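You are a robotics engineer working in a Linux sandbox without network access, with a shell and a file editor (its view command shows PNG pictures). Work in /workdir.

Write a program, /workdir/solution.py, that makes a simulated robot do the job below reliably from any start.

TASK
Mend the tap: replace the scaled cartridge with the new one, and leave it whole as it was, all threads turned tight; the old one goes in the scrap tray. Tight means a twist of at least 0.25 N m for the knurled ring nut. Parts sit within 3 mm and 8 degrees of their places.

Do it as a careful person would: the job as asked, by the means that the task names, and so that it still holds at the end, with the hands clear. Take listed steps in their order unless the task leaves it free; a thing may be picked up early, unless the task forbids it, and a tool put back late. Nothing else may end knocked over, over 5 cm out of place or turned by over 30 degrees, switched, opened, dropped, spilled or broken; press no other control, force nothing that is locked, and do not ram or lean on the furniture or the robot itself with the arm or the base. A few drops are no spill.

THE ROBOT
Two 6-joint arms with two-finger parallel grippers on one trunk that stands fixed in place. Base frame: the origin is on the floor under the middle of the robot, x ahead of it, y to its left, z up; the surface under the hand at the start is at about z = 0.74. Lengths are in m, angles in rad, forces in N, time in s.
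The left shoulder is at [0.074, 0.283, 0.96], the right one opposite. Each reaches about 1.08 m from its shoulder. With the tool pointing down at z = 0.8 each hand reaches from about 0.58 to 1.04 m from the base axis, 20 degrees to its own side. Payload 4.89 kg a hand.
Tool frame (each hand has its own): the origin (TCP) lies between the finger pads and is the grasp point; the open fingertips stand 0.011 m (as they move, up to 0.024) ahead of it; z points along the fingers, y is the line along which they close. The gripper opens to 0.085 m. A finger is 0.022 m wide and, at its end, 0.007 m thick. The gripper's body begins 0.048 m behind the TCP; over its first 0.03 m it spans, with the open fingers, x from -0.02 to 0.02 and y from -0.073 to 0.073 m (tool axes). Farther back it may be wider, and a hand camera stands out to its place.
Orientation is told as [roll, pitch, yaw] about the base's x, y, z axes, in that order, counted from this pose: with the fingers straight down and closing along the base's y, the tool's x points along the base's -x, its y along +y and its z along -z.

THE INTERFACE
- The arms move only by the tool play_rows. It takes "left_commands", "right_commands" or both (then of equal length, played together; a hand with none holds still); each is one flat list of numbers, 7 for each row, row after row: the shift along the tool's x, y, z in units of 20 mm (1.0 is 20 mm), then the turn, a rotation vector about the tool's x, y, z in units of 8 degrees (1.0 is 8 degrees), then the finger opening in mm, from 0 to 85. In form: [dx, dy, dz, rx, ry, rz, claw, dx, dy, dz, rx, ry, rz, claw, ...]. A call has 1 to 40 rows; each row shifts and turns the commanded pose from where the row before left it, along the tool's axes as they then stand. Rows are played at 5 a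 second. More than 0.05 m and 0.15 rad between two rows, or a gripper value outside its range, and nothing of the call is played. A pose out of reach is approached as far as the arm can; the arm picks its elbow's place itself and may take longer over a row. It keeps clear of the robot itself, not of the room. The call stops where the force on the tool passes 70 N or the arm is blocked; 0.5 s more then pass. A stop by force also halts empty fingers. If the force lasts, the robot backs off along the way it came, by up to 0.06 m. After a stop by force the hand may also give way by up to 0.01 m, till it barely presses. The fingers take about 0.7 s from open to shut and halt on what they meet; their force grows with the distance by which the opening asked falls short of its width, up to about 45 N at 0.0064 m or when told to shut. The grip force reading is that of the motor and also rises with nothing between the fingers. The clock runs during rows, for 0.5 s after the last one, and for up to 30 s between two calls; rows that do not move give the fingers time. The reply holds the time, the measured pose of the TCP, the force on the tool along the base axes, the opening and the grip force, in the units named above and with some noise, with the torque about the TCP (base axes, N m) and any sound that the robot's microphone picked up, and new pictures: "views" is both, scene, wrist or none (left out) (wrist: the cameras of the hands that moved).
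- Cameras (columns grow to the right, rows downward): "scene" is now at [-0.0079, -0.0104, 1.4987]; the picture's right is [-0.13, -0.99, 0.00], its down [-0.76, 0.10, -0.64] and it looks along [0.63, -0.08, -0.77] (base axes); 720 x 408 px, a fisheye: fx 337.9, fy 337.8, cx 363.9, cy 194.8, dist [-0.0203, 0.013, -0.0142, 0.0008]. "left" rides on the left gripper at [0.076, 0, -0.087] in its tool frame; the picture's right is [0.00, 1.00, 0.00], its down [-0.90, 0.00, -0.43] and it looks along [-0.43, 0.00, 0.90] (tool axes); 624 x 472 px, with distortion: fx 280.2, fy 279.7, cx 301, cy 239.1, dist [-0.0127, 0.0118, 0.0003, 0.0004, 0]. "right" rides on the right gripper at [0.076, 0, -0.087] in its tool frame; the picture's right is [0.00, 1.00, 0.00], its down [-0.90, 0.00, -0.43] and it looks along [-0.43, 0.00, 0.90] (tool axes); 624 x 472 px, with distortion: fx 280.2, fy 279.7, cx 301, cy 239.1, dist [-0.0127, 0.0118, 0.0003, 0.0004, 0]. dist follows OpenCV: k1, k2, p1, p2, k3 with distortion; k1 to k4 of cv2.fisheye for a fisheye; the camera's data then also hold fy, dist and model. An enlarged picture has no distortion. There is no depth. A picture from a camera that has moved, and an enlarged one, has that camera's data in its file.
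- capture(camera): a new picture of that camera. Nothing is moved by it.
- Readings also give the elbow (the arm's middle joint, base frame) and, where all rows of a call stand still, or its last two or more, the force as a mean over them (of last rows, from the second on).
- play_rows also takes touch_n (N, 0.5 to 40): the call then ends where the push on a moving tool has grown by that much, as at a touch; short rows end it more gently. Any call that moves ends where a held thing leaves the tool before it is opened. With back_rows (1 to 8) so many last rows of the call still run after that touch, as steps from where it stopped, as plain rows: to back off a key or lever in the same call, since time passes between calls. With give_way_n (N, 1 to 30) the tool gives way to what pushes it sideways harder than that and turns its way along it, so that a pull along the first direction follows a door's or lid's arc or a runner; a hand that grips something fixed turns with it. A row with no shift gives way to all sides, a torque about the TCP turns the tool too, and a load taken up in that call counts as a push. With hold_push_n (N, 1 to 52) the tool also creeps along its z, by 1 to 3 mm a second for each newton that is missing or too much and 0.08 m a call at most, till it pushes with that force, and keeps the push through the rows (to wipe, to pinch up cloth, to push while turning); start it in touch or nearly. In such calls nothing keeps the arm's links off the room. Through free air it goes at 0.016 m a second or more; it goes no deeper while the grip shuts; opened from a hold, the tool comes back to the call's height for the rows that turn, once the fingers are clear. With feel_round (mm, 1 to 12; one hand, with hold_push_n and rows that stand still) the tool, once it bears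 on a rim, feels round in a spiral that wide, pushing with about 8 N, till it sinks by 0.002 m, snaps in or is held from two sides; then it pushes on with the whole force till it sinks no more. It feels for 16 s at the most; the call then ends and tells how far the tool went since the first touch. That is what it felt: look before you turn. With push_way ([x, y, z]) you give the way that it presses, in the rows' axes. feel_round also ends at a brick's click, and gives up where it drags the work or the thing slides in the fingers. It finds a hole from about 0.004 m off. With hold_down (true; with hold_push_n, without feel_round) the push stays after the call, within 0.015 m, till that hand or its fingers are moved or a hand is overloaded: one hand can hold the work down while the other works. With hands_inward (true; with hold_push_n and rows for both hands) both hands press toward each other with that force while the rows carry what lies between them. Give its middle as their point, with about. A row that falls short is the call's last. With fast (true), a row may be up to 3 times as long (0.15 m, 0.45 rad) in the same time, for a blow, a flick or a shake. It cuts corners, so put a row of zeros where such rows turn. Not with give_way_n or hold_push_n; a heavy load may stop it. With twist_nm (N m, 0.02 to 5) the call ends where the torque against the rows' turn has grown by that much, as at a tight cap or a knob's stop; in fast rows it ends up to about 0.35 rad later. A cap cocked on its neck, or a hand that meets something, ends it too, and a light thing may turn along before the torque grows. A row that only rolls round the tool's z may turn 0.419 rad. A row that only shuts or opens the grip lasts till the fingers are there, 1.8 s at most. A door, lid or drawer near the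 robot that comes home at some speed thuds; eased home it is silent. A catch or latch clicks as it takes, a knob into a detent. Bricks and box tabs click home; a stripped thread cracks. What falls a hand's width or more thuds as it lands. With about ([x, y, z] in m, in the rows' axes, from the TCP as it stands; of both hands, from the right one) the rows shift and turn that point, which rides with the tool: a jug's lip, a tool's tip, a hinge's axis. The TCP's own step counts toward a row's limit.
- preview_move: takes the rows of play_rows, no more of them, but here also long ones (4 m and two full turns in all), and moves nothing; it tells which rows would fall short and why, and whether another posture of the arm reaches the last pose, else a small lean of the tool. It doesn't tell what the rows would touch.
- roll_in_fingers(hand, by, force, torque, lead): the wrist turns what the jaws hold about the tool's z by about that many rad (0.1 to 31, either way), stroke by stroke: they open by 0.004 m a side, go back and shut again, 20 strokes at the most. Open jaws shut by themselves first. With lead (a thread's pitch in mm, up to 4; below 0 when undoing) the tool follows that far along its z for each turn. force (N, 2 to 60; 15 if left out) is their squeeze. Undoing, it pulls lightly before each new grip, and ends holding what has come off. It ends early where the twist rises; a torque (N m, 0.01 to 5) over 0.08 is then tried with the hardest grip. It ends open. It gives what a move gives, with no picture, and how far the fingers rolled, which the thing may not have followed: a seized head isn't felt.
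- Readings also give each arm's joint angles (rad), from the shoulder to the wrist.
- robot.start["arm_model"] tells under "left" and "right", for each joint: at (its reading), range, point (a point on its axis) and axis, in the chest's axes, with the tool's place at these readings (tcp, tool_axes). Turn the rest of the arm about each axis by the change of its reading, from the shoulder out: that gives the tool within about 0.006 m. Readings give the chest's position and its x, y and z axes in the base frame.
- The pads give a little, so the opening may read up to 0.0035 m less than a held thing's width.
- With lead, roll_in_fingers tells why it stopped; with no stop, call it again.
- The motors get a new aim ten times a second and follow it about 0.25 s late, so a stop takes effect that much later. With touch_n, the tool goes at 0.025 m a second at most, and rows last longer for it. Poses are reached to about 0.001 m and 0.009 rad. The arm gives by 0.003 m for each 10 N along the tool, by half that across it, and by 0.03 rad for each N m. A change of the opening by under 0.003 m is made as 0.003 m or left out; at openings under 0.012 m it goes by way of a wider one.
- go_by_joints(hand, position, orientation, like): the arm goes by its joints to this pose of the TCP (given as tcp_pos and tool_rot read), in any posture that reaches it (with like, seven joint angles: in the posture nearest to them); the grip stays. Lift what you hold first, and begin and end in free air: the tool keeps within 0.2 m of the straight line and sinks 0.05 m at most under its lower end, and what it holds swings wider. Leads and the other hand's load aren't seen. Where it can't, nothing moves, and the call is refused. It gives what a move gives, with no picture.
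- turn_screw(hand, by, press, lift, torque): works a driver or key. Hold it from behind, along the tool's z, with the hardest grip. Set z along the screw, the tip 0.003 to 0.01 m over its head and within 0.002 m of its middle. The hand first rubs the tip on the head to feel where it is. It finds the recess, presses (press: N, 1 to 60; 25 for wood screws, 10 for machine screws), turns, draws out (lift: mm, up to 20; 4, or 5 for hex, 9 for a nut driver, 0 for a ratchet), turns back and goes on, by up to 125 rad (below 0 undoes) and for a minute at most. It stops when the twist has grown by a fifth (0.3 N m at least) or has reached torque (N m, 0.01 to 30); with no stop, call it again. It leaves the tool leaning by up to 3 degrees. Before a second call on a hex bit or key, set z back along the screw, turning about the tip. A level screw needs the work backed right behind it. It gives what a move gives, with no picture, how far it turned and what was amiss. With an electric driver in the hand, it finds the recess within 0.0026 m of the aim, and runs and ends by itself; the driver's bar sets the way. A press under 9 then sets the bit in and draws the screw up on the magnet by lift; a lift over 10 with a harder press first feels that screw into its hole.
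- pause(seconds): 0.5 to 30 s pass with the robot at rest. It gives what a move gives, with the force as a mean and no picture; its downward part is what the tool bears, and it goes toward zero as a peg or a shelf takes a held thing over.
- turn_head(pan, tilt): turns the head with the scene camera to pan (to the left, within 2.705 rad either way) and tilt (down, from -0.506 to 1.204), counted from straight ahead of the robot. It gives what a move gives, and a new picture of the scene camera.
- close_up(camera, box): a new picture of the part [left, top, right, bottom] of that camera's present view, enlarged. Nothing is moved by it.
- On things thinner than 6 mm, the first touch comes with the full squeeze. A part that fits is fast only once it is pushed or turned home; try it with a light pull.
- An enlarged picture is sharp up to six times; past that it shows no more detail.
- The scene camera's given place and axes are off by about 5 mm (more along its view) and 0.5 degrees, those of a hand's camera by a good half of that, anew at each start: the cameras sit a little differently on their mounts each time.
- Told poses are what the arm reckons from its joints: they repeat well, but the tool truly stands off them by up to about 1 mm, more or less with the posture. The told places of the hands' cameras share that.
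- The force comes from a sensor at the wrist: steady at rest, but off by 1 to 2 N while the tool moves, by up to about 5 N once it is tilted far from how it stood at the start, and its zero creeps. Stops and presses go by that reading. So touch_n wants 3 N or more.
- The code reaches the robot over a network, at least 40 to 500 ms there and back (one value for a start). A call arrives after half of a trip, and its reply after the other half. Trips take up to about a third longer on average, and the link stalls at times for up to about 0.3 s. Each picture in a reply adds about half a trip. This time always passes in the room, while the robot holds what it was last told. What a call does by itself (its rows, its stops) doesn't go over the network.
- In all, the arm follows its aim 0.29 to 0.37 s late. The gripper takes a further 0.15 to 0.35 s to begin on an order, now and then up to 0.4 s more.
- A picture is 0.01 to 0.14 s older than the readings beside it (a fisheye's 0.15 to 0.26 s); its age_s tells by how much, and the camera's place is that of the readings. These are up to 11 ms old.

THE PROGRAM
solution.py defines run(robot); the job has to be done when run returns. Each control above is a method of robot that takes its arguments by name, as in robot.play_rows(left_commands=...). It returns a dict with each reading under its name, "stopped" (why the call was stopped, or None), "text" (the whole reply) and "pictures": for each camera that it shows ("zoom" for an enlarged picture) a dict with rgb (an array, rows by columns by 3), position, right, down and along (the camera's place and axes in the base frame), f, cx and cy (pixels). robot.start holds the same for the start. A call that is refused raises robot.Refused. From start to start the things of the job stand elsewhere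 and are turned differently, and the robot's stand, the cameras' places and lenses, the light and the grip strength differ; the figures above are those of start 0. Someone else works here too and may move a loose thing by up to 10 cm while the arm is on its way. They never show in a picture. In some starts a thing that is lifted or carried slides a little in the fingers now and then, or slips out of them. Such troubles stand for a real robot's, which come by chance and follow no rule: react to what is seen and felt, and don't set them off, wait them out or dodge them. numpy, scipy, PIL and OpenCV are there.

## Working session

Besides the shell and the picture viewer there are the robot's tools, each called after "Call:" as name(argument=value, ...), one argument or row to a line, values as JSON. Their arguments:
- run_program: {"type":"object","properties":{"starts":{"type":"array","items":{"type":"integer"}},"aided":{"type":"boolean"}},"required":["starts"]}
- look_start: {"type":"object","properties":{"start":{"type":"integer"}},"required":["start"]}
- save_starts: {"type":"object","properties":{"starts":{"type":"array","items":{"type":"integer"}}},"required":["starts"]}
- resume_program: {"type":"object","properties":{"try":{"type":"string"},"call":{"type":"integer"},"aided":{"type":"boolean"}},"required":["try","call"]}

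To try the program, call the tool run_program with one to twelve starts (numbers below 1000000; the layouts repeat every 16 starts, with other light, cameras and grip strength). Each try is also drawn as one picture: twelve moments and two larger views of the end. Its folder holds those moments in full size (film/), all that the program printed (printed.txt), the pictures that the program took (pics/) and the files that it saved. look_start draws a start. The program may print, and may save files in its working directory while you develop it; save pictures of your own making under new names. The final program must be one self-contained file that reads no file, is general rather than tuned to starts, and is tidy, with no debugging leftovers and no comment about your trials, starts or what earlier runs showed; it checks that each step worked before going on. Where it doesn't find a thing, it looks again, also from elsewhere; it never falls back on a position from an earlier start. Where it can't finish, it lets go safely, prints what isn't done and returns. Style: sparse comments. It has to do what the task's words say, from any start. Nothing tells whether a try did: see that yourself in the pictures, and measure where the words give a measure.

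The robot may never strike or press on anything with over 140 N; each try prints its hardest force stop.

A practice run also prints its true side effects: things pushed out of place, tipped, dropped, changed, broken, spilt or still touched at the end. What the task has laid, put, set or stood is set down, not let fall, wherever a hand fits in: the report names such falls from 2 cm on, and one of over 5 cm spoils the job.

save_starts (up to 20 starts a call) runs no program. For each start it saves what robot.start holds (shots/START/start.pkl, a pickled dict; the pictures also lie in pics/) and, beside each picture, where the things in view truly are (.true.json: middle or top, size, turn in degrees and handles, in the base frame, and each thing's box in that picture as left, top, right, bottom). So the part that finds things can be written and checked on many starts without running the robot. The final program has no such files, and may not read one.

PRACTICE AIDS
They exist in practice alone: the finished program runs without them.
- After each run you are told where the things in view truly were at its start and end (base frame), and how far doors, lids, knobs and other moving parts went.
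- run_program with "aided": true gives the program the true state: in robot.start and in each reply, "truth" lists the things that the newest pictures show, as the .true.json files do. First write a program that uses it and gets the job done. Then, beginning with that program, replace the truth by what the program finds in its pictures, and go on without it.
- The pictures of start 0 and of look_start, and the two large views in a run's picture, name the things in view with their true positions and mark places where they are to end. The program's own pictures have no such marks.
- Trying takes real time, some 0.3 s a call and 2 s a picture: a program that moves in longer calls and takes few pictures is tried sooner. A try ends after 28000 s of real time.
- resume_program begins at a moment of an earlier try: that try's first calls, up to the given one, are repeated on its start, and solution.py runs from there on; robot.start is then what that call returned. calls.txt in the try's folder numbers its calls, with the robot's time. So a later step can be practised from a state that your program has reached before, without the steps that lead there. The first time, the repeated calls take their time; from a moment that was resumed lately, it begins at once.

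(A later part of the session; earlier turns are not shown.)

```bash
cd /workdir; cat dev/src/1_geometry.py dev/src/2_vision.py
```

```text
"""Replaces the cartridge of a mixer tap: lever, dome, ring nut and cartridge come off, and go back in reverse order."""
import copy
from contextlib import suppress
from functools import cached_property
from itertools import product

import cv2
import numpy as np
from scipy import ndimage
from scipy.spatial import cKDTree
from scipy.spatial.distance import cdist
from scipy.spatial.transform import Rotation

MM = 0.001
DEG = np.pi / 180
UP = np.array([0.0, 0.0, 1.0])
TABLE = 0.74
norm = np.linalg.norm


class Setback(Exception):
    """A step did not work out."""


# Geometry

def turn(x=0.0, y=0.0, z=0.0):
    return cv2.Rodrigues(np.array([x, y, z], float))[0]


def wrap(angle):
    return (angle + np.pi) % (2 * np.pi) - np.pi


def heading(way):
    return np.arctan2(way[1], way[0])


def fan(limit, step):
    """Angles to both sides of zero, the smallest first; limit and step in degrees."""
    return np.array([a * DEG for a in sorted(range(-limit, limit + 1, step), key=abs) if a > -180])


class Pose:
    def __init__(self, p=(0, 0, 0), R=np.eye(3)):
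        self.p, self.R = np.array(p, float), R

    def __mul__(self, other):
        return Pose(self(other.p), self.R @ other.R)

    def __call__(self, points):
        return np.asarray(points) @ self.R.T + self.p

    def __add__(self, shift):
        return Pose(self.p + shift, self.R)

    def screwed(self, rise=0.0, angle=0.0):
        return self * Pose(rise * UP, turn(z=angle))

    @property
    def inv(self):
        return Pose(-self.p @ self.R, self.R.T)

    @property
    def rotvec(self):
        return Rotation.from_matrix(self.R).as_rotvec()

    @property
    def tilt(self):
        return np.arccos(np.clip(self.R[2, 2], -1, 1))

    @property
    def lean(self):
        side = np.array([-self.R[1, 2], self.R[0, 2], 0])
        return side / (norm(side) + 1e-12) * self.tilt

    @property
    def yaw(self):
        return np.arctan2(self.R[1, 0] - self.R[0, 1], self.R[0, 0] + self.R[1, 1])


def standing(place, z, yaw):
    return Pose([place[0], place[1], z], turn(z=yaw))


class Shape:
    """A solid of tubes and boxes, given in mm, and the edges by which it shows in a picture."""

    def __init__(self, tubes=(), boxes=(), rims=(), walls=(), lines=(), step=2.0):
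        self.tubes = np.reshape(tubes, (-1, 4)) * MM
        self.boxes = np.reshape([np.hstack(box) for box in boxes], (-1, 7)) * ([MM] * 3 + [MM / 2] * 3 + [DEG])
        self.walls, self.step = np.reshape(walls, (-1, 3)) * MM, step * MM
        edges = [self.line(*np.multiply(ends, MM)) for corners in lines for ends in zip(corners, corners[1:])]
        for r, z, *middle in rims:
            a = np.linspace(0, 2 * np.pi, max(16, int(2 * np.pi * r / step)), endpoint=False)
            out = np.c_[np.cos(a), np.sin(a), 0 * a]
            edges.append(np.c_[(r * out + [*(middle or (0, 0)), z]) * MM, np.cross(UP, out)])
        self.edges = np.vstack(edges)

    def line(self, a, b):
        n = max(2, int(norm(b - a) / self.step))
        return np.c_[a + np.outer((np.arange(n) + 0.5) / n, b - a), np.tile((b - a) / norm(b - a), (n, 1))]

    @property
    def points(self):
        return self.edges[::5, :3]

    def topped(self, other, z):
        both = copy.copy(self)
        both.tubes = np.vstack([self.tubes, other.tubes * [0, 1, 1, 1] + [0, 0, z, z]])
        both.boxes = np.vstack([self.boxes, other.boxes + [0, 0, z, 0, 0, 0, 0]])
        both.walls = np.vstack([self.walls, other.walls + [0, z, z]])
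        edges = np.vstack([self.edges, other.edges + [0, 0, z, 0, 0, 0]])
        both.edges = edges[both.distance(edges[:, :3]) > -MM]
        return both

    def beyond(self, P):
        """For each tube and box, how far the points lie beyond its faces."""
        x, y, z = np.moveaxis(P, -1, 0).astype(np.float32, order='C')
        r = np.sqrt(x * x + y * y)
        for r0, r1, z0, z1 in self.tubes.tolist():
            yield np.array([np.maximum((r0 or -1) - r, r - r1), np.maximum(z0 - z, z - z1)])
        for x0, y0, z0, dx, dy, dz, slope in np.float32(self.boxes):
            c, s, u, w = np.cos(slope), np.sin(slope), x - x0, z - z0
            yield np.array([abs(c * u + s * w) - dx, abs(y - y0) - dy, abs(c * w - s * u) - dz])

    def distance(self, P):
        return np.min([norm(np.maximum(g, 0), axis=0) + np.minimum(g.max(0), 0) for g in self.beyond(P)], 0)

    def hides(self, P, eye):
        rays = (eye - P) / norm(eye - P, axis=1)[:, None]
        reach = np.arange(1, 30) ** 1.3 * self.step / 2
        return np.min([g.max(0) for g in self.beyond(P + reach[:, None, None] * rays)], (0, 1)) < -0.2 * self.step

    def outline(self, pose, eye, most=2000):
        """Points on the edges that show from the eye, and the edges' directions there."""
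        eye, edges = pose.inv(eye), [self.edges]
        for (r, z0, z1), side in product(self.walls, (-1, 1)):
            if norm(eye[:2]) > 1.3 * r:
                out = r * turn(z=heading(eye) + side * np.arccos(r / norm(eye[:2])))[:, 0]
                edges.append(self.line(out + z0 * UP, out + z1 * UP))
        edges = np.vstack(edges)
        P, T = np.hsplit(edges[::len(edges) // most + 1], 2)
        seen = ~self.hides(P, eye) & (norm(np.cross(T, eye - P), axis=1) > 0.3 * norm(eye - P, axis=1))
        return pose(P[seen]), T[seen] @ pose.R.T


def rectangle(x0, x1, y, z):
    return [(x0, y, z), (x1, y, z), (x1, -y, z), (x0, -y, z), (x0, y, z)]


def mirrored(*lines):
    return [[(x, side * y, z) for x, y, z in line] for line in lines for side in (-1, 1)]


def pan(x, y, z, corner):
    boxes, lines = [((0, 0, 2), (2 * x, 2 * y, 4), 0)], []
    for s in (-1, 1):
        boxes += [((s * (x - 1), 0, z / 2), (2, 2 * y, z), 0), ((0, s * (y - 1), z / 2), (2 * x, 2, z), 0)]
        lines += [[(s * x, corner - y, z), (s * x, y - corner, z)], [(corner - x, s * y, z), (x - corner, s * y, z)]]
    return Shape(boxes=boxes, lines=lines, step=4)


# Each shape stands on its origin; x runs along the spout, the lever's arm or the cartridge's lug.
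TAP = Shape(
    tubes=[(0, 32, 25, 29), (0, 27.5, 25, 100), (18, 27.5, 100, 112), (18, 21, 112, 125)],
    boxes=[((10, 0, 12.5), (150, 160, 25), 0), ((65, 0, 83), (92, 28, 16), 8)],
    rims=[(32, 27), (27.5, 112)], walls=[(27.5, 30, 112)],
    lines=[rectangle(-65, 85, 80, 25), rectangle(-65, 85, 80, 0)], step=3)
LEVER = Shape(
    tubes=[(0, 23.5, 1, 21), (0, 21.8, 0, 23), (0, 13, 23, 25.6)], boxes=[((53, 0, 23.7), (67, 20.6, 6), 8)],
    rims=[(22.4, 0), (23.4, 1.2), (23.5, 21.4), (21.7, 23.4)] + 3 * [(2.52, 26.6, 5.3, 4.03), (2.52, 26.6, 5.3, -4.03)],
    walls=[(23.6, 1, 21)], lines=[rectangle(-4.8, 4.8, 4.8, 0)]
    + mirrored(*[[(23, 10.1, z), (x, 10.1, z + 8.8), (x, 0, z + 8.8)] for x, z in ((86.4, 16.3), (84.6, 21.9))]))
DOME = Shape(
    tubes=[(25.5, 27.5, 0, 29), (23.5, 26, 29, 32), (20, 24, 32, 34.5), (13.4, 21, 34.5, 36.5)],
    rims=[(27.5, 0), (25.5, 0), (27.5, 29.1), (13.5, 37.1)], walls=[(27.5, 0, 29)])
NUT = Shape(
    tubes=[(21.2, 24, 0, 24), (12.8, 23, 22, 25.4)],
    rims=[(24.1, 0.4), (21.8, 0), (24.3, 24), (22.9, 25.6), (12.8, 25.6), (12.8, 21.7)], walls=[(24.4, 1, 24)])
CARTRIDGE = Shape(
    tubes=[(0, 17.5, 0, 36.4), (0, 12.3, 36, 45.6)], boxes=[((0, 0, 55), (8.6, 8.6, 18), 0), ((19, 0, 26), (3, 6.8, 16), 0)],
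    rims=[(17.3, 0.7), (16.9, 36.4), (12.5, 36.4), (12.5, 45.2)], walls=[(17.5, 1, 36), (12.5, 37, 45)],
    lines=[rectangle(-4.3, 4.3, 4.3, 63.6), rectangle(-4.5, 4.5, 4.5, 46)]
    + mirrored([(4.4, 4.4, 46), (4.4, 4.4, 64)], [(-4.4, 4.4, 46), (-4.4, 4.4, 64)], [(17.3, 3.4, 18), (17.3, 3.4, 34)],
               [(20.3, 0, 34), (20.3, 3.4, 34), (20.3, 3.4, 18), (20.3, 0, 18)]), step=1.5)
DISH = pan(55, 55, 11, 10)
TRAY = pan(70, 60, 27, 12)
LEAFLET = Shape(
    boxes=[((0, 0, 1), (194, 420, 2), 0), ((18, 0, 133), (8, 420, 305), 30.2), ((-38, 0, 70), (90, 256, 140), 0)],
    lines=mirrored([(96, 210, 2), (-97, 210, 2), (-97, 0, 2)], [(96, 210, 2), (-57, 210, 265), (-57, 0, 265)]), step=10)
FINGERS = Shape(
    boxes=[((0, 0, 63), (40, 146, 30), 0)],
    lines=mirrored([(11, 42.8, -8), (11, 42.8, 24)], [(-8, 42.8, -11), (8, 42.8, -11)], [(-11, 44, -8), (-11, 44, 25)],
                   [(-9.5, 43.8, -10.2), (-9.5, 48.8, -10.2)]), step=1)


# Pictures

CELL = 0.005
GRID = np.stack(np.meshgrid(np.arange(0.25, 1.3, CELL), np.arange(-0.8, 0.8, CELL), TABLE, indexing='ij'), -1)[:, :, 0]
WORK_AREA = (abs(GRID[..., 0] - 0.78) < 0.26) & (abs(GRID[..., 1]) < 0.52)


def lookup(plan, P):
    i, j = np.moveaxis(np.rint((P[..., :2] - GRID[0, 0, :2]) / CELL).astype(int), -1, 0)
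    return plan[np.clip(i, 0, plan.shape[0] - 1), np.clip(j, 0, plan.shape[1] - 1)]


def peaks(plan, least, apart, most):
    places = []
    while plan.max() > least and len(places) < most:
        places.append(GRID.reshape(-1, 3)[plan.argmax()])
        plan = plan * (norm(GRID - places[-1], axis=2) > apart)
    return places


class View:
    """An undistorted picture, its camera and its edges."""

    def __init__(self, picture, correction=Pose()):
        self.rgb = np.ascontiguousarray(picture['rgb'])
        self.f, self.middle = float(picture['f']), np.array([picture['cx'], picture['cy']])
        axes = Rotation.from_matrix(np.c_[picture['right'], picture['down'], picture['along']]).as_matrix()
        self.camera = Pose(picture['position'], axes) * correction
        self.size = np.array(self.rgb.shape[1::-1])
        smooth = cv2.GaussianBlur(self.rgb.astype(np.float32), (0, 0), 1.0)
        gx, gy = (cv2.Sobel(smooth, -1, *d, scale=1 / 8) for d in ((1, 0), (0, 1)))
        a, b = (gx * gx - gy * gy).mean(2), (2 * gx * gy).mean(2)
        slope, angle = np.hypot(a, b) ** 0.5, np.arctan2(b, a) / 2
        grain = max(0.35, np.percentile(slope, 30))
        dx, dy = ((100 * slope * g(angle)).astype(np.int16) for g in (np.cos, np.sin))
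        v, u = np.nonzero(cv2.Canny(dx, dy, 250 * grain, 450 * grain, L2gradient=True))
        self.angle = angle[v, u]
        normal = np.c_[np.cos(self.angle), np.sin(self.angle)]
        before, here, after = (ndimage.map_coordinates(slope, (np.c_[u, v] + k * normal).T[::-1], order=1)
                               for k in (-1, 0, 1))
        peak = np.clip((after - before) / (2 * np.maximum(2 * here - before - after, 1e-3)), -1, 1)
        self.edges = np.c_[u, v] + peak[:, None] * normal
        self.strength = here / (here + 0.22 * np.sqrt(smooth[v, u].mean(1) + 10))
        self.tree = cKDTree(self.key(self.edges, self.angle))
        self.maps = {}

    @staticmethod
    def key(uv, angle):
        return np.c_[uv, 2.5 * np.cos(2 * angle), 2.5 * np.sin(2 * angle)]

    def project(self, P):
        Q = self.camera.inv(P)
        return self.middle + self.f * Q[..., :2] / np.maximum(Q[..., 2:], 1e-3)

    def shows(self, P):
        uv = self.project(P)
        return ((uv > 2) & (uv < self.size - 3)).all(-1)

    def plan(self, image, height=0.0):
        """The image as it falls on the grid, at a height over the table."""
        uv = self.project(GRID + height * UP).astype(np.float32)
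        return cv2.remap(image.astype(np.float32), uv, None, cv2.INTER_LINEAR)

    @cached_property
    def tint(self):
        """The colour of each pixel against that of the table, whatever its brightness."""
        tint = np.log(cv2.blur(self.rgb, (3, 3)) + np.float32(8))
        tint -= tint.mean(2, keepdims=True)
        return tint - np.median(self.plan(tint)[WORK_AREA & self.shows(GRID)], 0)

    def edge_distance(self, keep):
        u, v = np.clip(np.rint(self.edges[keep]), 0, self.size - 1).astype(int).T
        empty = np.ones(self.rgb.shape[:2], np.uint8)
        empty[v, u] = 0
        return cv2.distanceTransform(empty, cv2.DIST_L2, 3)

    def normals(self, P, T):
        along = self.project(P + T * MM) - self.project(P)
        return np.arctan2(along[:, 0], -along[:, 1])

    def match(self, P, T, slack):
        """For each model point: the way across its edge, the miss along that way, and the quality of the match."""
        angle, depth = self.normals(P, T), self.camera.inv(P)[:, 2]
        d, i = self.tree.query(self.key(self.project(P), angle), k=4)
        quality = self.strength[i] * np.exp(-0.5 * d ** 2 / ((slack * self.f / depth) ** 2 + 0.7)[:, None])
        quality *= np.cos(self.angle[i] - angle[:, None]) ** 16
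        found = self.edges[i[np.arange(len(P)), quality.argmax(1)]]
        rays = np.c_[(found - self.middle) / self.f, np.ones(len(P))] @ self.camera.R.T
        across = np.cross(P - self.camera.p, T)
        across /= norm(across, axis=1)[:, None] + 1e-12
        return across, (rays * across).sum(1) * depth, quality.max(1)

    def nearness(self, blur):
        if blur not in self.maps:
            self.maps[blur] = maps = np.zeros((12, *self.rgb.shape[:2]), np.float32)
            for k, least in product(range(12), (0.3, 0.65)):
                keep = (np.cos(2 * self.angle - k * np.pi / 6) > np.cos(30 * DEG)) & (self.strength > least)
                maps[k] += 0.5 / (1 + np.minimum(self.edge_distance(keep) / blur, 9) ** 3)
        return self.maps[blur]

    def sweep(self, shape, pose, shifts, step):
        P, T = shape.outline(pose, self.camera.p, 200)
        bins = np.rint(self.normals(P, T) * 12 / np.pi).astype(int) % 12
        *across, depth = np.float32(self.camera.inv(P).T)[:, None] + np.float32(shifts @ self.camera.R).T[..., None]
        u, v = (np.clip(a * (self.f / depth) + float(c + 0.5), 0, int(n - 1)).astype(np.int32)
                for a, c, n in zip(across, self.middle, self.size))
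        blur = 1.5 ** round(np.log(max(1.3, 0.8 * step * self.f / norm(pose.p - self.camera.p))) / np.log(1.5))
        return self.nearness(blur)[bins, v, u].mean(1)


def settle(views, shape, pose, spread, slack=1.5 * MM, axes=np.eye(3)):
    """Draws a pose onto the edges; gives the score and the pose. spread: how far it may shift and turn on each axis."""
    spread, moved = np.array(spread, float), np.zeros(6)
    for k, width in enumerate(np.geomspace(slack, 0.2 * MM, 9)):
        if k % 4 == 0:
            outlines = [(view, *shape.outline(pose, view.camera.p)) for view in views]
            outlines = [(view, pose.inv(P)[view.shows(P)], (T @ pose.R)[view.shows(P)]) for view, P, T in outlines]
        if any(min(len(Q), len(view.edges)) < 30 for view, Q, _ in outlines):
            return 0.0, pose
        P = np.vstack([pose(Q) for _, Q, _ in outlines])
        matches = [view.match(pose(Q), T @ pose.R.T, width) for view, Q, T in outlines]
        across, miss, quality = map(np.concatenate, zip(*matches))
        J = np.c_[across @ axes, np.cross(P - pose.p, across) @ axes] * spread
        weighted = J.T * quality / (0.6 * MM) ** 2
        change = np.linalg.solve(weighted @ J + np.eye(6), weighted @ miss - moved)
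        moved += change
        change *= spread
        pose = Pose(pose.p + axes @ change[:3], turn(*axes @ change[3:]) @ pose.R)
    return quality.mean(), pose


def search(views, shape, guesses, extent, step, spread, axes=np.eye(3), keep=4):
    """The best fit near any of the guessed poses. extent: how far to look along each axis."""
    grid = np.meshgrid(*[np.arange(-round(e / step), round(e / step) + 1) * step for e in extent])
    shifts = np.reshape(grid, (3, -1)).T @ axes.T
    tries = []
    for guess in guesses:
        scores = sum(view.sweep(shape, guess, shifts, step) for view in views)
        for _ in range(2):
            shift = shifts[scores.argmax()]
            tries.append((scores.max(), guess + shift))
            scores[norm(shifts - shift, axis=1) < 1.5 * step] = 0
    tries.sort(key=lambda t: -t[0])
    return best(settle(views, shape, pose, spread, step, axes) for _, pose in tries[:keep])


def best(fits):
    return max(fits, key=lambda fit: fit[0], default=(0.0, None))
```

```bash
cd /workdir; cat dev/src/3_arm.py; cat dev/harness.py; cat dev/lg.sh dev/sum.sh; ls runs | tail -20; nproc
```

```text
# Arms. A hand's pose has its origin at the TCP, z toward the wrist and the camera on the side of -x.

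FLIP = np.array([-1.0, 1.0, -1.0])
CAMERA = Pose([-0.076, 0, 0.087], np.diag(FLIP) @ turn(y=-25.5 * DEG) @ turn(z=90 * DEG))
OPEN = 0.085


def fingertip(opening):
    """How far the fingertips stand ahead of the TCP."""
    return np.sqrt(0.0575 ** 2 - (0.037 - (OPEN - opening) / 2) ** 2) - 0.033


def hand_spheres(opening):
    y, z = opening / 2 / MM, -fingertip(opening) / MM
    finger = [(-7, y + 4, z + 4, 4), (7, y + 4, z + 4, 4), (-6, y + 6, z + 18, 6), (6, y + 6, z + 18, 6),
              (0, y + 11, z + 42, 13), (0, 32 + y / 2, 55, 20), (0, 38, 85, 24)]
    body = [(0, 0, 80, 32), (0, 0, 115, 40), (0, 0, 155, 42), (0, 0, 195, 44), (-50, 0, 125, 24), (-82, 0, 99, 33)]
    return np.vstack([finger, np.multiply(finger, [1, -1, 1, 1]), body]) * MM


class Arm:
    def __init__(self, robot, name):
        self.robot, self.name, self.side = robot, name, 1 if name == 'left' else -1
        self.base = np.array([0.06, 0.42 * self.side, 0.96])
        self.rest = Pose([0.69, 0.41 * self.side, 1.2], turn(z=-65 * DEG * self.side) @ turn(y=-15 * DEG))
        lens = robot.start['pictures'][name]
        self.f, self.middle, self.size = lens['f'], np.array([lens['cx'], lens['cy']]), lens['rgb'].shape[1::-1]
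        self.correction, self.snapped = Pose(), False
        self.read(robot.start)
        self.aim, self.claw = self.pose, OPEN
        self.load = self.held = self.mate = None

    def read(self, reply):
        R = Rotation.from_euler('xyz', reply[self.name + '_tool_rot']).as_matrix()
        self.pose = Pose(reply[self.name + '_tcp_pos'], R)
        self.push, self.twist = reply[self.name + '_wrist_force'][2], reply[self.name + '_moment'][2]
        self.opening = reply[self.name + '_opening']
        self.snapped |= 'snap' in str(reply.get('heard'))
        if reply.get('stopped'):  # a stop ends the push of both hands
            self.aim = self.pose

    def posture(self, pose):
        """The arm's plane (out, left, up), the axis of the second wrist joint and the roll of the last one."""
        reach = pose(0.242 * UP) - self.base
        plane = turn(z=heading(reach) + self.side * np.arcsin(min(1, 0.134 / norm(reach[:2])))).T
        x, y, _ = plane[1] @ pose.R
        return plane, pose.R @ [y, -x, 0], np.arctan2(x, y)

    def links(self, pose):
        """The arm as spheres (x, y, z, radius), or None where the pose is out of reach."""
        (_, left, _), axis, roll = self.posture(pose)
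        wrist, inward = pose(0.242 * UP), -0.134 * self.side * left
        end = wrist - 0.1 * axis / norm(axis) - inward
        span = norm(end - self.base)
        if not 0.2 < span < 0.811 or abs(roll) > 2.95 or norm(axis) < 0.35:
            return None
        way, along = (end - self.base) / span, (span ** 2 + 0.425 ** 2 - 0.392 ** 2) / (2 * span)
        elbow = self.base + along * way + np.sqrt(0.425 ** 2 - along ** 2) * np.cross(way, left)
        runs = ((self.base + inward, elbow + inward, 9, 0.052), (elbow + inward, elbow, 3, 0.068),
                (elbow, end, 9, 0.043), (end, end + inward, 3, 0.06), (wrist, wrist, 1, 0.06))
        return np.vstack([np.linspace([*a, radius], [*b, radius], n) for a, b, n, radius in runs])

    def spheres(self, pose, opening=None):
        links = self.links(pose)
        if links is None:
            return None
        hand = hand_spheres(self.opening if self.load else self.claw if opening is None else opening)
        if self.load:
            hand = np.vstack([hand, np.pad(self.held(self.load.shape.points[::2]), ((0, 0), (0, 1)))])
        return np.vstack([links, np.c_[pose(hand[:, :3]), hand[:, 3]]])

    def line(self, a, b, step):
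        """Poses on the straight way from a to b, turning the way round that the wrist allows."""
        ends = []
        for pose in (a, b):
            plane, _, roll = self.posture(pose)
            wound = heading(plane[0]) + roll
            ends.append(np.r_[pose.p, pose.lean[:2], wound + wrap(pose.yaw - wound)])
        change = ends[1] - ends[0]
        n = int(max(norm(change[:3]) / step, (norm(change[3:5]) + abs(change[5])) / 0.145)) + 1
        return [Pose(v[:3], turn(*v[3:5]) @ turn(z=v[5])) for v in np.linspace(*ends, n + 1)[1:]]

    def play(self, poses, **options):
        """Plays the poses as rows; tells whether a touch or twist that was asked for ended them."""
        while poses:
            rows, done = [], 40
            for pose in poses[:done]:
                step, self.aim = self.aim.inv * pose, pose
                rows += [*step.p * FLIP / 0.02, *step.rotvec * FLIP / (8 * DEG), self.claw / MM]
            reply = self.robot.play_rows(**{self.name + '_commands': np.round(rows, 6).tolist()}, **options)
            self.read(reply)
            self.mate.read(reply)
            stopped = reply['stopped']
            if 'hold_push_n' in options:
                self.aim = self.pose
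            if self.load and self.opening < self.claw + 1.2 * MM:
                part, self.load = self.load, None
                part.pose = self.pose * self.held
                raise Setback(f'the {part.name} slipped out of the fingers')
            if stopped and 'left the tool' in stopped:  # also said of a thing that the fingertips only pressed on
                done = np.argmin([norm(pose(CAMERA.p) - self.pose(CAMERA.p)) for pose in poses[:done]])
            elif stopped and ('asked' in stopped or 'feel_round' in options):
                return True
            elif stopped:
                raise Setback(f'the {self.name} arm was stopped: {stopped}')
            poses = poses[done:]
        return False

    def glide(self, goal, step=0.02, **options):
        return self.play(self.line(self.aim, goal, step), **options)

    def follow(self, poses):
        """Moves through free air and makes sure of arriving."""
        goal = poses[-1]
        self.play(poses)
        for tolerance in (0.6 * MM, 2 * MM, 3 * MM):
            miss = goal.inv * self.pose
            if norm(miss.p) < tolerance and norm(miss.rotvec) < 0.005 + 10 * tolerance:
                return
            self.aim = self.pose if norm(miss.rotvec) > 0.008 else Pose(self.pose.p, self.aim.R)
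            self.glide(goal)
        self.aim = self.pose
        raise Setback(f'the {self.name} arm fell short of its goal')

    def roll(self, angle, rise=0.0, step=0.41, **options):
        shares = np.linspace(0, 1, int(abs(angle) / step) + 2)[1:]
        return self.play([self.aim.screwed(k * rise, k * angle) for k in shares], **options)

    def press(self, force, lowest):
        """Presses down with the force, or until the TCP is that low."""
        for _ in range(4):
            if self.push < force - 3 and self.pose.p[2] > lowest:
                self.glide(self.aim + (self.push - force) / 2300 * UP, 0.0025)

    def ease(self):
        self.glide(self.aim + (self.pose.p[2] - self.aim.p[2]) * UP, 0.01)

    def grip(self, opening):
        self.claw = min(opening, OPEN)
        self.play([self.aim])

    def look(self, points, margin):
        """An enlarged picture that holds the points, with a margin round them."""
        Q = (self.pose * CAMERA).inv(points)
        depth = np.maximum(Q[:, 2:], 0.03)
        low, high = ((Q[:, :2] - margin) / depth).min(0), ((Q[:, :2] + margin) / depth).max(0)
        low = np.clip(self.middle + self.f * low, 0, np.subtract(self.size, 100))
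        high = np.clip(self.middle + self.f * high, low + 100, self.size)
        reply = self.robot.close_up(camera=self.name, box=[int(v) for v in (*low, *high)])
        return View(reply['pictures']['zoom'], self.correction)

    def calibrate(self):
        """Finds how the camera sits on its mount from where it sees the open fingers."""
        view = self.look(self.pose(FINGERS.points), 0.015)
        hand = Pose(self.pose.p, (view.camera * CAMERA.inv).R)
        score, seen = search([view], FINGERS, [hand], (0.008, 0.008, 0.012), MM,
                             [0.005] * 3 + [0.001, 0.001, 0.005], view.camera.R)
        if score > 0.4:
            self.correction = view.camera.inv * hand * seen.inv * view.camera
        return score > 0.4


# ---- development harness: logs only; the program above never sees the truth ----
import pickle, sys, time, traceback
np.set_printoptions(precision=1, suppress=True, linewidth=220)
NAMES = {'tap': ('mixer tap', .023), 'lever': ('tap lever', .0315), 'dome': ('chrome dome', 0), 'ring nut': ('knurled ring nut', 0), 'old cartridge': ('scaled cartridge', .0016), 'new cartridge': ('new cartridge', .0016), 'scrap tray': ('scrap tray', 0)}
HOOK = globals().get('HOOK', lambda job, spy: None)
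class Spy:
    def __init__(s, robot): s.r, s.start, s.Refused, s.W, s.log, s.n, s.t, s.ctx, s.job = robot, robot.start, robot.Refused, {}, [], 0, 0, [], None
    def say(s, *a): s.out.write(' '.join(map(str, (f'[{s.n} {s.t:.0f}s]', *a))) + '\n'); s.out.flush()
    def __getattr__(s, k):
        def call(**kw):
            r = getattr(s.r, k)(**kw); s.n += 1; s.t = r.get('time_s', s.t)
            for t in r.pop('truth', None) or []:
                if 'tilt' in t: s.W[t['name']] = dict(t, n=s.n)
            if k == 'close_up':
                a = s.job.arms[kw['camera'] == 'right']
                s.log.append(dict(n=s.n, ctx=list(s.ctx), cam=kw['camera'], pic={k: v for k, v in r['pictures']['zoom'].items() if k != 'rgb'}, jpg=cv2.imencode('.jpg', r['pictures']['zoom']['rgb'], [1, 96, cv2.IMWRITE_JPEG_SAMPLING_FACTOR, cv2.IMWRITE_JPEG_SAMPLING_FACTOR_444])[1] if s.ctx[-1:] != ['survey'] else None, truth=dict(s.W), hand=(a.pose.p, a.aim.R, a.opening), corr=(a.correction.p, a.correction.R), held=a.load and (a.load.name, a.held.p, a.held.R), stack=[p.name for p in s.job.stack], fits=[]))
            extra = {k: v for k, v in r.items() if k == 'heard' or 'reach' in k or k == 'stopped' and v and 'asked' not in v}
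            if extra: s.say('   !', extra)
            if 'feel_round' in kw: s.say('   feel', {k: v for k, v in r.items() if not k.startswith(('left_', 'right_', 'chest', 'head', 'text', 'pictures', 'time_s', 'stopped'))})
            if k == 'play_rows':
                h = 'left' if 'left_commands' in kw else 'right'
                s.rows.write(f"{s.n} {s.t} {'/'.join(s.ctx[-2:])} {h} n={len(kw[h+'_commands'])//7} claw={kw[h+'_commands'][6]:.0f} " + ' '.join(str(r[h+'_'+x]).replace(' ', '') for x in ('tcp_pos', 'tool_rot', 'wrist_force', 'moment', 'opening', 'gripper_force')) + f" other {r[('right' if h == 'left' else 'left') + '_wrist_force']} {str(r['stopped'])[:30]}\n"); s.rows.flush()
            return r
        return call
    def err(s, thing, pose):
        name, off = NAMES.get(thing.name, (0, 0)); t = s.W.get(name)
        if not t or pose is None: return ''
        a = (t['yaw'] - 90)*DEG
        if t['tilt'] > 25: return f"est {pose.p*1000} tilt {pose.tilt/DEG:.0f} true {t['centre']} {t['yaw']} {t['tilt']}"
        c = pose([off, 0, getattr(thing, 'height', 0)/2]) - t['centre']; c[2] = pose(thing.shape.edges[:, :3])[:, 2].min() - t['foot_top_z'][0]
        return f"err {c*1000} yaw {wrap(pose.yaw - a)/DEG:.1f} tilt {pose.tilt/DEG:.1f}/{t['tilt']}" + ' (old truth)'*(t['n'] != s.log[-1]['n'])
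def PP(p): return p and (p.p, p.R)
def snapshot(job, spy):
    things = {t.name: PP(t.pose) for t in (job.tap, job.tray, job.dish, job.leaflet, *job.parts)}
    arms = [dict(aim=PP(a.aim), claw=a.claw, load=a.load and a.load.name, held=PP(a.held), correction=PP(a.correction), f=a.f, middle=a.middle, size=a.size) for a in job.arms]
    spy.snaps[spy.n] = dict(things=things, arms=arms, stack=[p.name for p in job.stack], by=job.tap_seen_by and job.tap_seen_by.name, clutter=np.float16(job.from_clutter), history=len(job.history), step=spy.step)
def restore(spy, s, hist):
    spy.start = dict(spy.start, pictures={n: dict(f=a['f'], cx=a['middle'][0], cy=a['middle'][1], rgb=np.zeros((*a['size'][::-1], 3))) for n, a in zip(('left', 'right'), s['arms'])})
    job = Repair(spy); T = {t.name: t for t in (job.tap, job.tray, job.dish, job.leaflet, *job.parts)}
    for k, p in s['things'].items(): T[k].pose = p and Pose(*p)
    for arm, a in zip(job.arms, s['arms']):
        arm.aim, arm.claw, arm.load, arm.held, arm.correction = Pose(*a['aim']), a['claw'], T.get(a['load']), a['held'] and Pose(*a['held']), Pose(*a['correction'])
    job.restack([T[n] for n in s['stack']]); job.tap_seen_by = s['by'] and job.arms[s['by'] == 'right']; job.from_clutter = np.float64(s['clutter'])
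    job.history = [[View(dict(rgb=cv2.imdecode(im, 1), f=f, cx=m[0], cy=m[1], position=p, right=R[:, 0], down=R[:, 1], along=R[:, 2])) for im, f, m, p, R in h] for h in hist]
    steps = job.steps()[s['step']:]; spy.step = s['step'] - 1
    def work():
        for step in steps:
            if not job.persist(*step[:2]): return print('Not done')
    job.work = work
    return job
def run(robot):
    spy = Spy(robot); spy.out = open('log.txt', 'w'); spy.rows = open('rows.txt', 'w'); G = run.__globals__
    spy.snaps, spy.step, spy.setbacks = {}, -1, 0
    if 'STATE' in G: import base64; spy.n, *st = pickle.loads(base64.b64decode(STATE))
    job = spy.job = restore(spy, *st) if 'STATE' in G else Repair(spy)
    raw = G['search']
    def search(*a, **k):
        r = spy.last = raw(*a, **k)
        if spy.log: spy.log[-1]['fits'].append((r[0], r[1].p, r[1].R))
        return r
    G['search'] = search
    def say(*a):
        spy.say('PRINT', *a); sys.stdout.write(' '.join(map(str, a)) + '\n'); spy.setbacks += 'Setback' in str(a[0])
        if spy.setbacks > G.get('MOST', 3): raise KeyboardInterrupt
    G['print'] = say
    notes = dict(
        inspect=lambda r, arm, thing, *a: f'{r[0]:.2f} {spy.err(thing, r[1])}',
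        look_for=lambda r, part, place: f'{np.round(place[:2]*1000)} {r[0]:.2f} ({spy.last[0]:.2f}) {spy.err(part, r[1])}',
        choose_grip=lambda r, *a: f'{r[0].name} {r[1].p*1000} yaw {r[1].yaw/DEG:.0f} tilt {r[1].tilt/DEG:.0f} {r[3]}' , hand_over=lambda r, *a: r.name,
        measure_tap=lambda r, arm: spy.err(job.tap, job.tap.pose) + f' at {job.tap.pose.p[:2]*1000} {job.tap.pose.yaw/DEG:.1f}',
        glance=lambda r, arm, thing, *a: f'{spy.last[0]:.2f} {spy.err(thing, spy.last[1])} off {(spy.last[1].p - thing.pose.p)*1000}',
        check_load=lambda r, arm: f'{spy.last[0]:.2f} seen {(arm.aim.inv*spy.last[1]).p*1000} {(arm.aim.inv*spy.last[1]).rotvec/DEG} held {arm.held.p*1000} {arm.held.rotvec/DEG} {spy.err(arm.load, arm.pose*arm.held)}',
        lower=lambda r, arm, *a: f'{r*1000:.1f} at {arm.pose.p*1000}', press=lambda r, *a: '', calibrate=lambda r: f'{spy.last[0]:.2f}',
        find=lambda r, thing, *a: f'{thing.pose.p[:2]*1000} {thing.pose.yaw/DEG:.0f}', tighten=lambda r, arm: f'{r} {arm.twist}', prove_seat=lambda r, arm, part: f'{(part.pose.p[2] - job.seat(part).p[2])*1000:.1f}', find_lug=lambda r, arm, part, *a: spy.err(part, part.pose), likely_places=lambda r, *a: [tuple(np.round(p[:2], 2).tolist()) for p in r])
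    def watch(o, name):
        f = getattr(o, name)
        def g(*a, **k):
            who = ' '.join(x.name for x in (o, *a) if isinstance(x, (Arm, Thing))); spy.ctx.append(name)
            spy.step += name == 'persist'
            if name in ('persist', 'offer', 'back_out', 'screw_on', 'hand_over', 'pick'): snapshot(job, spy)
            if name in ('take_off', 'scrap', 'fit', 'seek', 'offer', 'hand_over', 'screw_on'): spy.say('==', name, who)
            try: r = f(*a, **k)
            finally: spy.ctx.pop()
            if name in notes: spy.say('  ', name, who, notes[name](r, *a), f'z {o.pose.p[2]:.4f} F {o.push}' if name == 'press' else '')
            return r
        g.__name__ = name; setattr(o, name, g)
    for o in (job, *job.arms):
        for name in {*notes, 'persist', 'offer', 'take_off', 'scrap', 'fit', 'seek', 'survey', 'pick', 'hold_down', 'pull_off', 'unscrew', 'screw_on', 'tighten', 'prove_seat', 'push_home', 'hand_over', 'park', 'back_out'}:
            if hasattr(o, name): watch(o, name)
    try:
        (HOOK(job, spy) or job.work)()
    except KeyboardInterrupt: pass
    finally:
        pickle.dump((spy.snaps, [[(cv2.imencode('.jpg', v.rgb, [1, 97])[1], v.f, v.middle, v.camera.p, v.camera.R) for v in h] for h in job.history]), open('snaps.pkl', 'wb'))
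        spy.say('END cpu', round(time.process_time())); pickle.dump(spy.log, open('shots.pkl', 'wb'))
#!/bin/bash
grep -v "inspect .* tap\|calibrate" /workdir/runs/$1/log.txt | sed 's/  */ /g; s/\[ /[/g; s/ \]/]/g; s/; the commanded pose is now the measured one//' | cut -c1-${2:-170}
#!/bin/bash
# short digest of runs
for r in /workdir/runs/$1_*; do echo "-- $(basename $r)"; 
grep -E "PRINT|tighten|prove_seat|seek|feel |hand_over|'heard': '[^ps]" $r/log.txt | sed 's/  */ /g' | cut -c1-100 | tr '\n' ';'; echo
grep -A8 "== offer" $r/log.txt | grep " lower " | awk '{printf "%s ", $5}'; echo -n " | tw "; grep "screw_on/tighten" $r/rows.txt | grep "n=1 claw=0" | awk '{split($10,a,","); printf "%s ", a[3]}' | tr -d ']'; echo; done
022_start6
023_start6
024_start6
025_start6
026_start32
026_start33
026_start35
026_start47
027_start47
028_start47
029_start47
030_start36
030_start37
030_start39
030_start40
030_start41
030_start42
031_start39
032_start39
033_start39
2
```

```bash
cd /workdir; dev/lg.sh 030_start39 200 | sed -n 30,100p
```

```text
[140 302s] measure_tap left err [-0.1 0.3 0.] yaw -0.3 tilt 0.0/0 at [816.3 13.4] -10.3 
[146 319s] press right z 0.7957 F 14.7
[155 338s] glance left scrap tray 0.53 err [-0.2 0.7 26.6] yaw 89.8 tilt 0.3/0 off [-0.2 5.2 -0.] 
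[156 338s] check_load left 0.49 seen [0.4 -0.4 -53.] [-0.1 0.2 -0.] held [0. 0. -51.] [0. 0. 0.] err [0.1 1.2 1.9] yaw -7.3 tilt 0.1/0 
[158 346s] lower left 2.0 at [735. -184.1 796.3] 
[161 350s] glance left old cartridge 0.54 err [-0.1 0.9 0.] yaw -7.7 tilt 0.1/0 off [0.3 -0.3 0.] 
[167 358s] find scrap tray [755.2 -224.3] 80 
[167 358s] == fit new cartridge
[173 374s] inspect left new cartridge 0.47 err [-0.6 2.8 0.6] yaw 90.7 tilt 0.1/0 
[176 379s] find_lug left new cartridge err [0. 0.7 0.7] yaw 0.3 tilt 0.0/0 
[181 395s] == offer left new cartridge
[184 399s] glance left tap 0.38 err [-0.1 0.7 -0.4] yaw -0.3 tilt 0.4/0 off [0. 0.4 0.2] 
[185 399s] check_load left 0.53 seen [1.4 0.4 -51.6] [-0. 0.1 -0.] held [0. 0. -51.] [0. 0. 0.] err [-0.3 0.4 0.6] yaw 5.7 tilt 0.1/0 
[188 408s] lower left 9.3 at [816.2 13.6 900.3] 
[191 413s] press left z 0.8967 F 28.4
[196 420s] press left z 0.8957 F 27.8
[204 434s] press left z 0.9341 F 26.3
[206 437s] press left z 0.9340 F 39.9
[208 440s] press left z 0.9339 F 56.9
[210 444s] PRINT Setback: the new cartridge is not seated
[219 454s] find scrap tray [754.1 -224.4] 79 
[219 454s] == seek new cartridge
[219 454s] likely_places new cartridge [(0.82, 0.01), (0.86, -0.11), (0.97, 0.02), (0.87, 0.19), (0.8, 0.24), (0.89, 0.0), (0.84, -0.05), (0.86, 0.07), (0.77, -0.04), (0.79, 0.08), (0.75, 0.03), (0.78
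[225 472s] inspect left new cartridge 0.53 err [-0.6 1.1 1.3] yaw -1.0 tilt 3.9/4 
[225 472s] == fit new cartridge
[230 484s] inspect left new cartridge 0.49 err [-0.3 0.9 1.2] yaw -1.2 tilt 3.9/4 
[230 484s] find_lug left new cartridge err [0.1 0.6 2.4] yaw -0.8 tilt 0.0/4 
[239 504s] press right z 0.7957 F 14.3
[246 520s] == offer left new cartridge
[249 522s] glance left tap 0.35 err [-0. 0.7 -0.5] yaw -0.3 tilt 0.5/0 off [0.1 0.5 0.2] 
[250 522s] check_load left 0.56 seen [2. -0.3 -50.8] [-0.4 -3.3 -0.] held [2.4 -0.3 -51.4] [-0.4 -3.3 -0.] err [0. 0. -0.1] yaw -0.2 tilt 3.2/4 
[252 530s] lower left 8.3 at [816.8 13.4 899.8] 
[256 536s] press left z 0.8903 F 28.4
[264 550s] press left z 0.9271 F 26.5
[266 553s] prove_seat left new cartridge 0.0 
[271 565s] measure_tap left err [1.1 -0.3 0.] yaw -0.2 tilt 0.0/0 at [817.5 12.8] -10.2 
[277 574s] == fit ring nut
[283 590s] inspect left ring nut 0.53 err [0. 0.9 -0.6] yaw 29.7 tilt 0.2/0 
[288 601s] == offer left ring nut
[291 610s] glance left tap 0.31 err [-1.4 1.1 -1.4] yaw -0.3 tilt 0.9/0 off [-2.5 1.4 0.2] 
[292 610s] check_load left 0.55 seen [0.2 0.8 -25.7] [-0.3 -0.4 60.] held [0. 0. -24.5] [0. 0. 60.] err [0. 0.1 -0.1] yaw 29.6 tilt 0.3/0 
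[295 619s] lower left 6.6 at [816.4 13.2 885.6] 
[295 619s] == screw_on left ring nut
[300 631s] press right z 0.7956 F 18.4
[301 632s] press left z 0.8857 F 4.3
[304 640s] press right z 0.7958 F 18.6
[307 648s] press left z 0.8825 F 5.1
[311 657s] press right z 0.7958 F 24.4
[314 664s] press left z 0.8835 F 5.8
[317 673s] press right z 0.7958 F 24.8
[320 680s] press left z 0.8797 F 4.2
[325 694s] press right z 0.7958 F 16.0
[333 706s] tighten left True 0.64 
[345 728s] prove_seat left ring nut 0.0 
[350 740s] measure_tap left err [-0.1 0.8 0.] yaw -0.3 tilt 0.0/0 at [816.2 13.9] -10.3 
[356 747s] == fit dome
[362 764s] inspect left dome 0.41 err [0.1 1. 0.2] yaw -0.3 tilt 0.3/0 
[367 775s] == offer left dome
[370 780s] glance left tap 0.28 err [-0.5 1. -0.1] yaw -0.3 tilt 0.1/0 off [-0.3 0.1 0.2] 
[371 780s] check_load left 0.46 seen [-0.7 0.8 -25.] [-0.1 -0.2 -0.] held [0. 0. -25.3] [0. 0. 0.] err [0.5 0.5 0.3] yaw -0.2 tilt 0.3/0 
[374 790s] lower left 1.2 at [816.1 14. 878.5] 
[376 793s] press left z 0.8782 F 20.4
[384 807s] ! {'heard': 'snap'}
[385 808s] press left z 0.9112 F 26.1
[387 812s] prove_seat left dome 0.0 
[392 823s] measure_tap left err [-0.4 0.7 0.] yaw -0.4 tilt 0.0/0 at [816. 13.8] -10.4 
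[398 830s] find scrap tray [755.6 -223.9] 80 
[398 830s] == fit lever
[403 846s] inspect left lever 0.41 err [-0.6 0.4 -1.2] yaw -0.6 tilt 1.1/0 
[408 857s] ! {'stopped': 'stopped in row 6 (left hand): the held thing left the tool'}
[408 857s] PRINT Setback: the lever slipped out of the fingers
```

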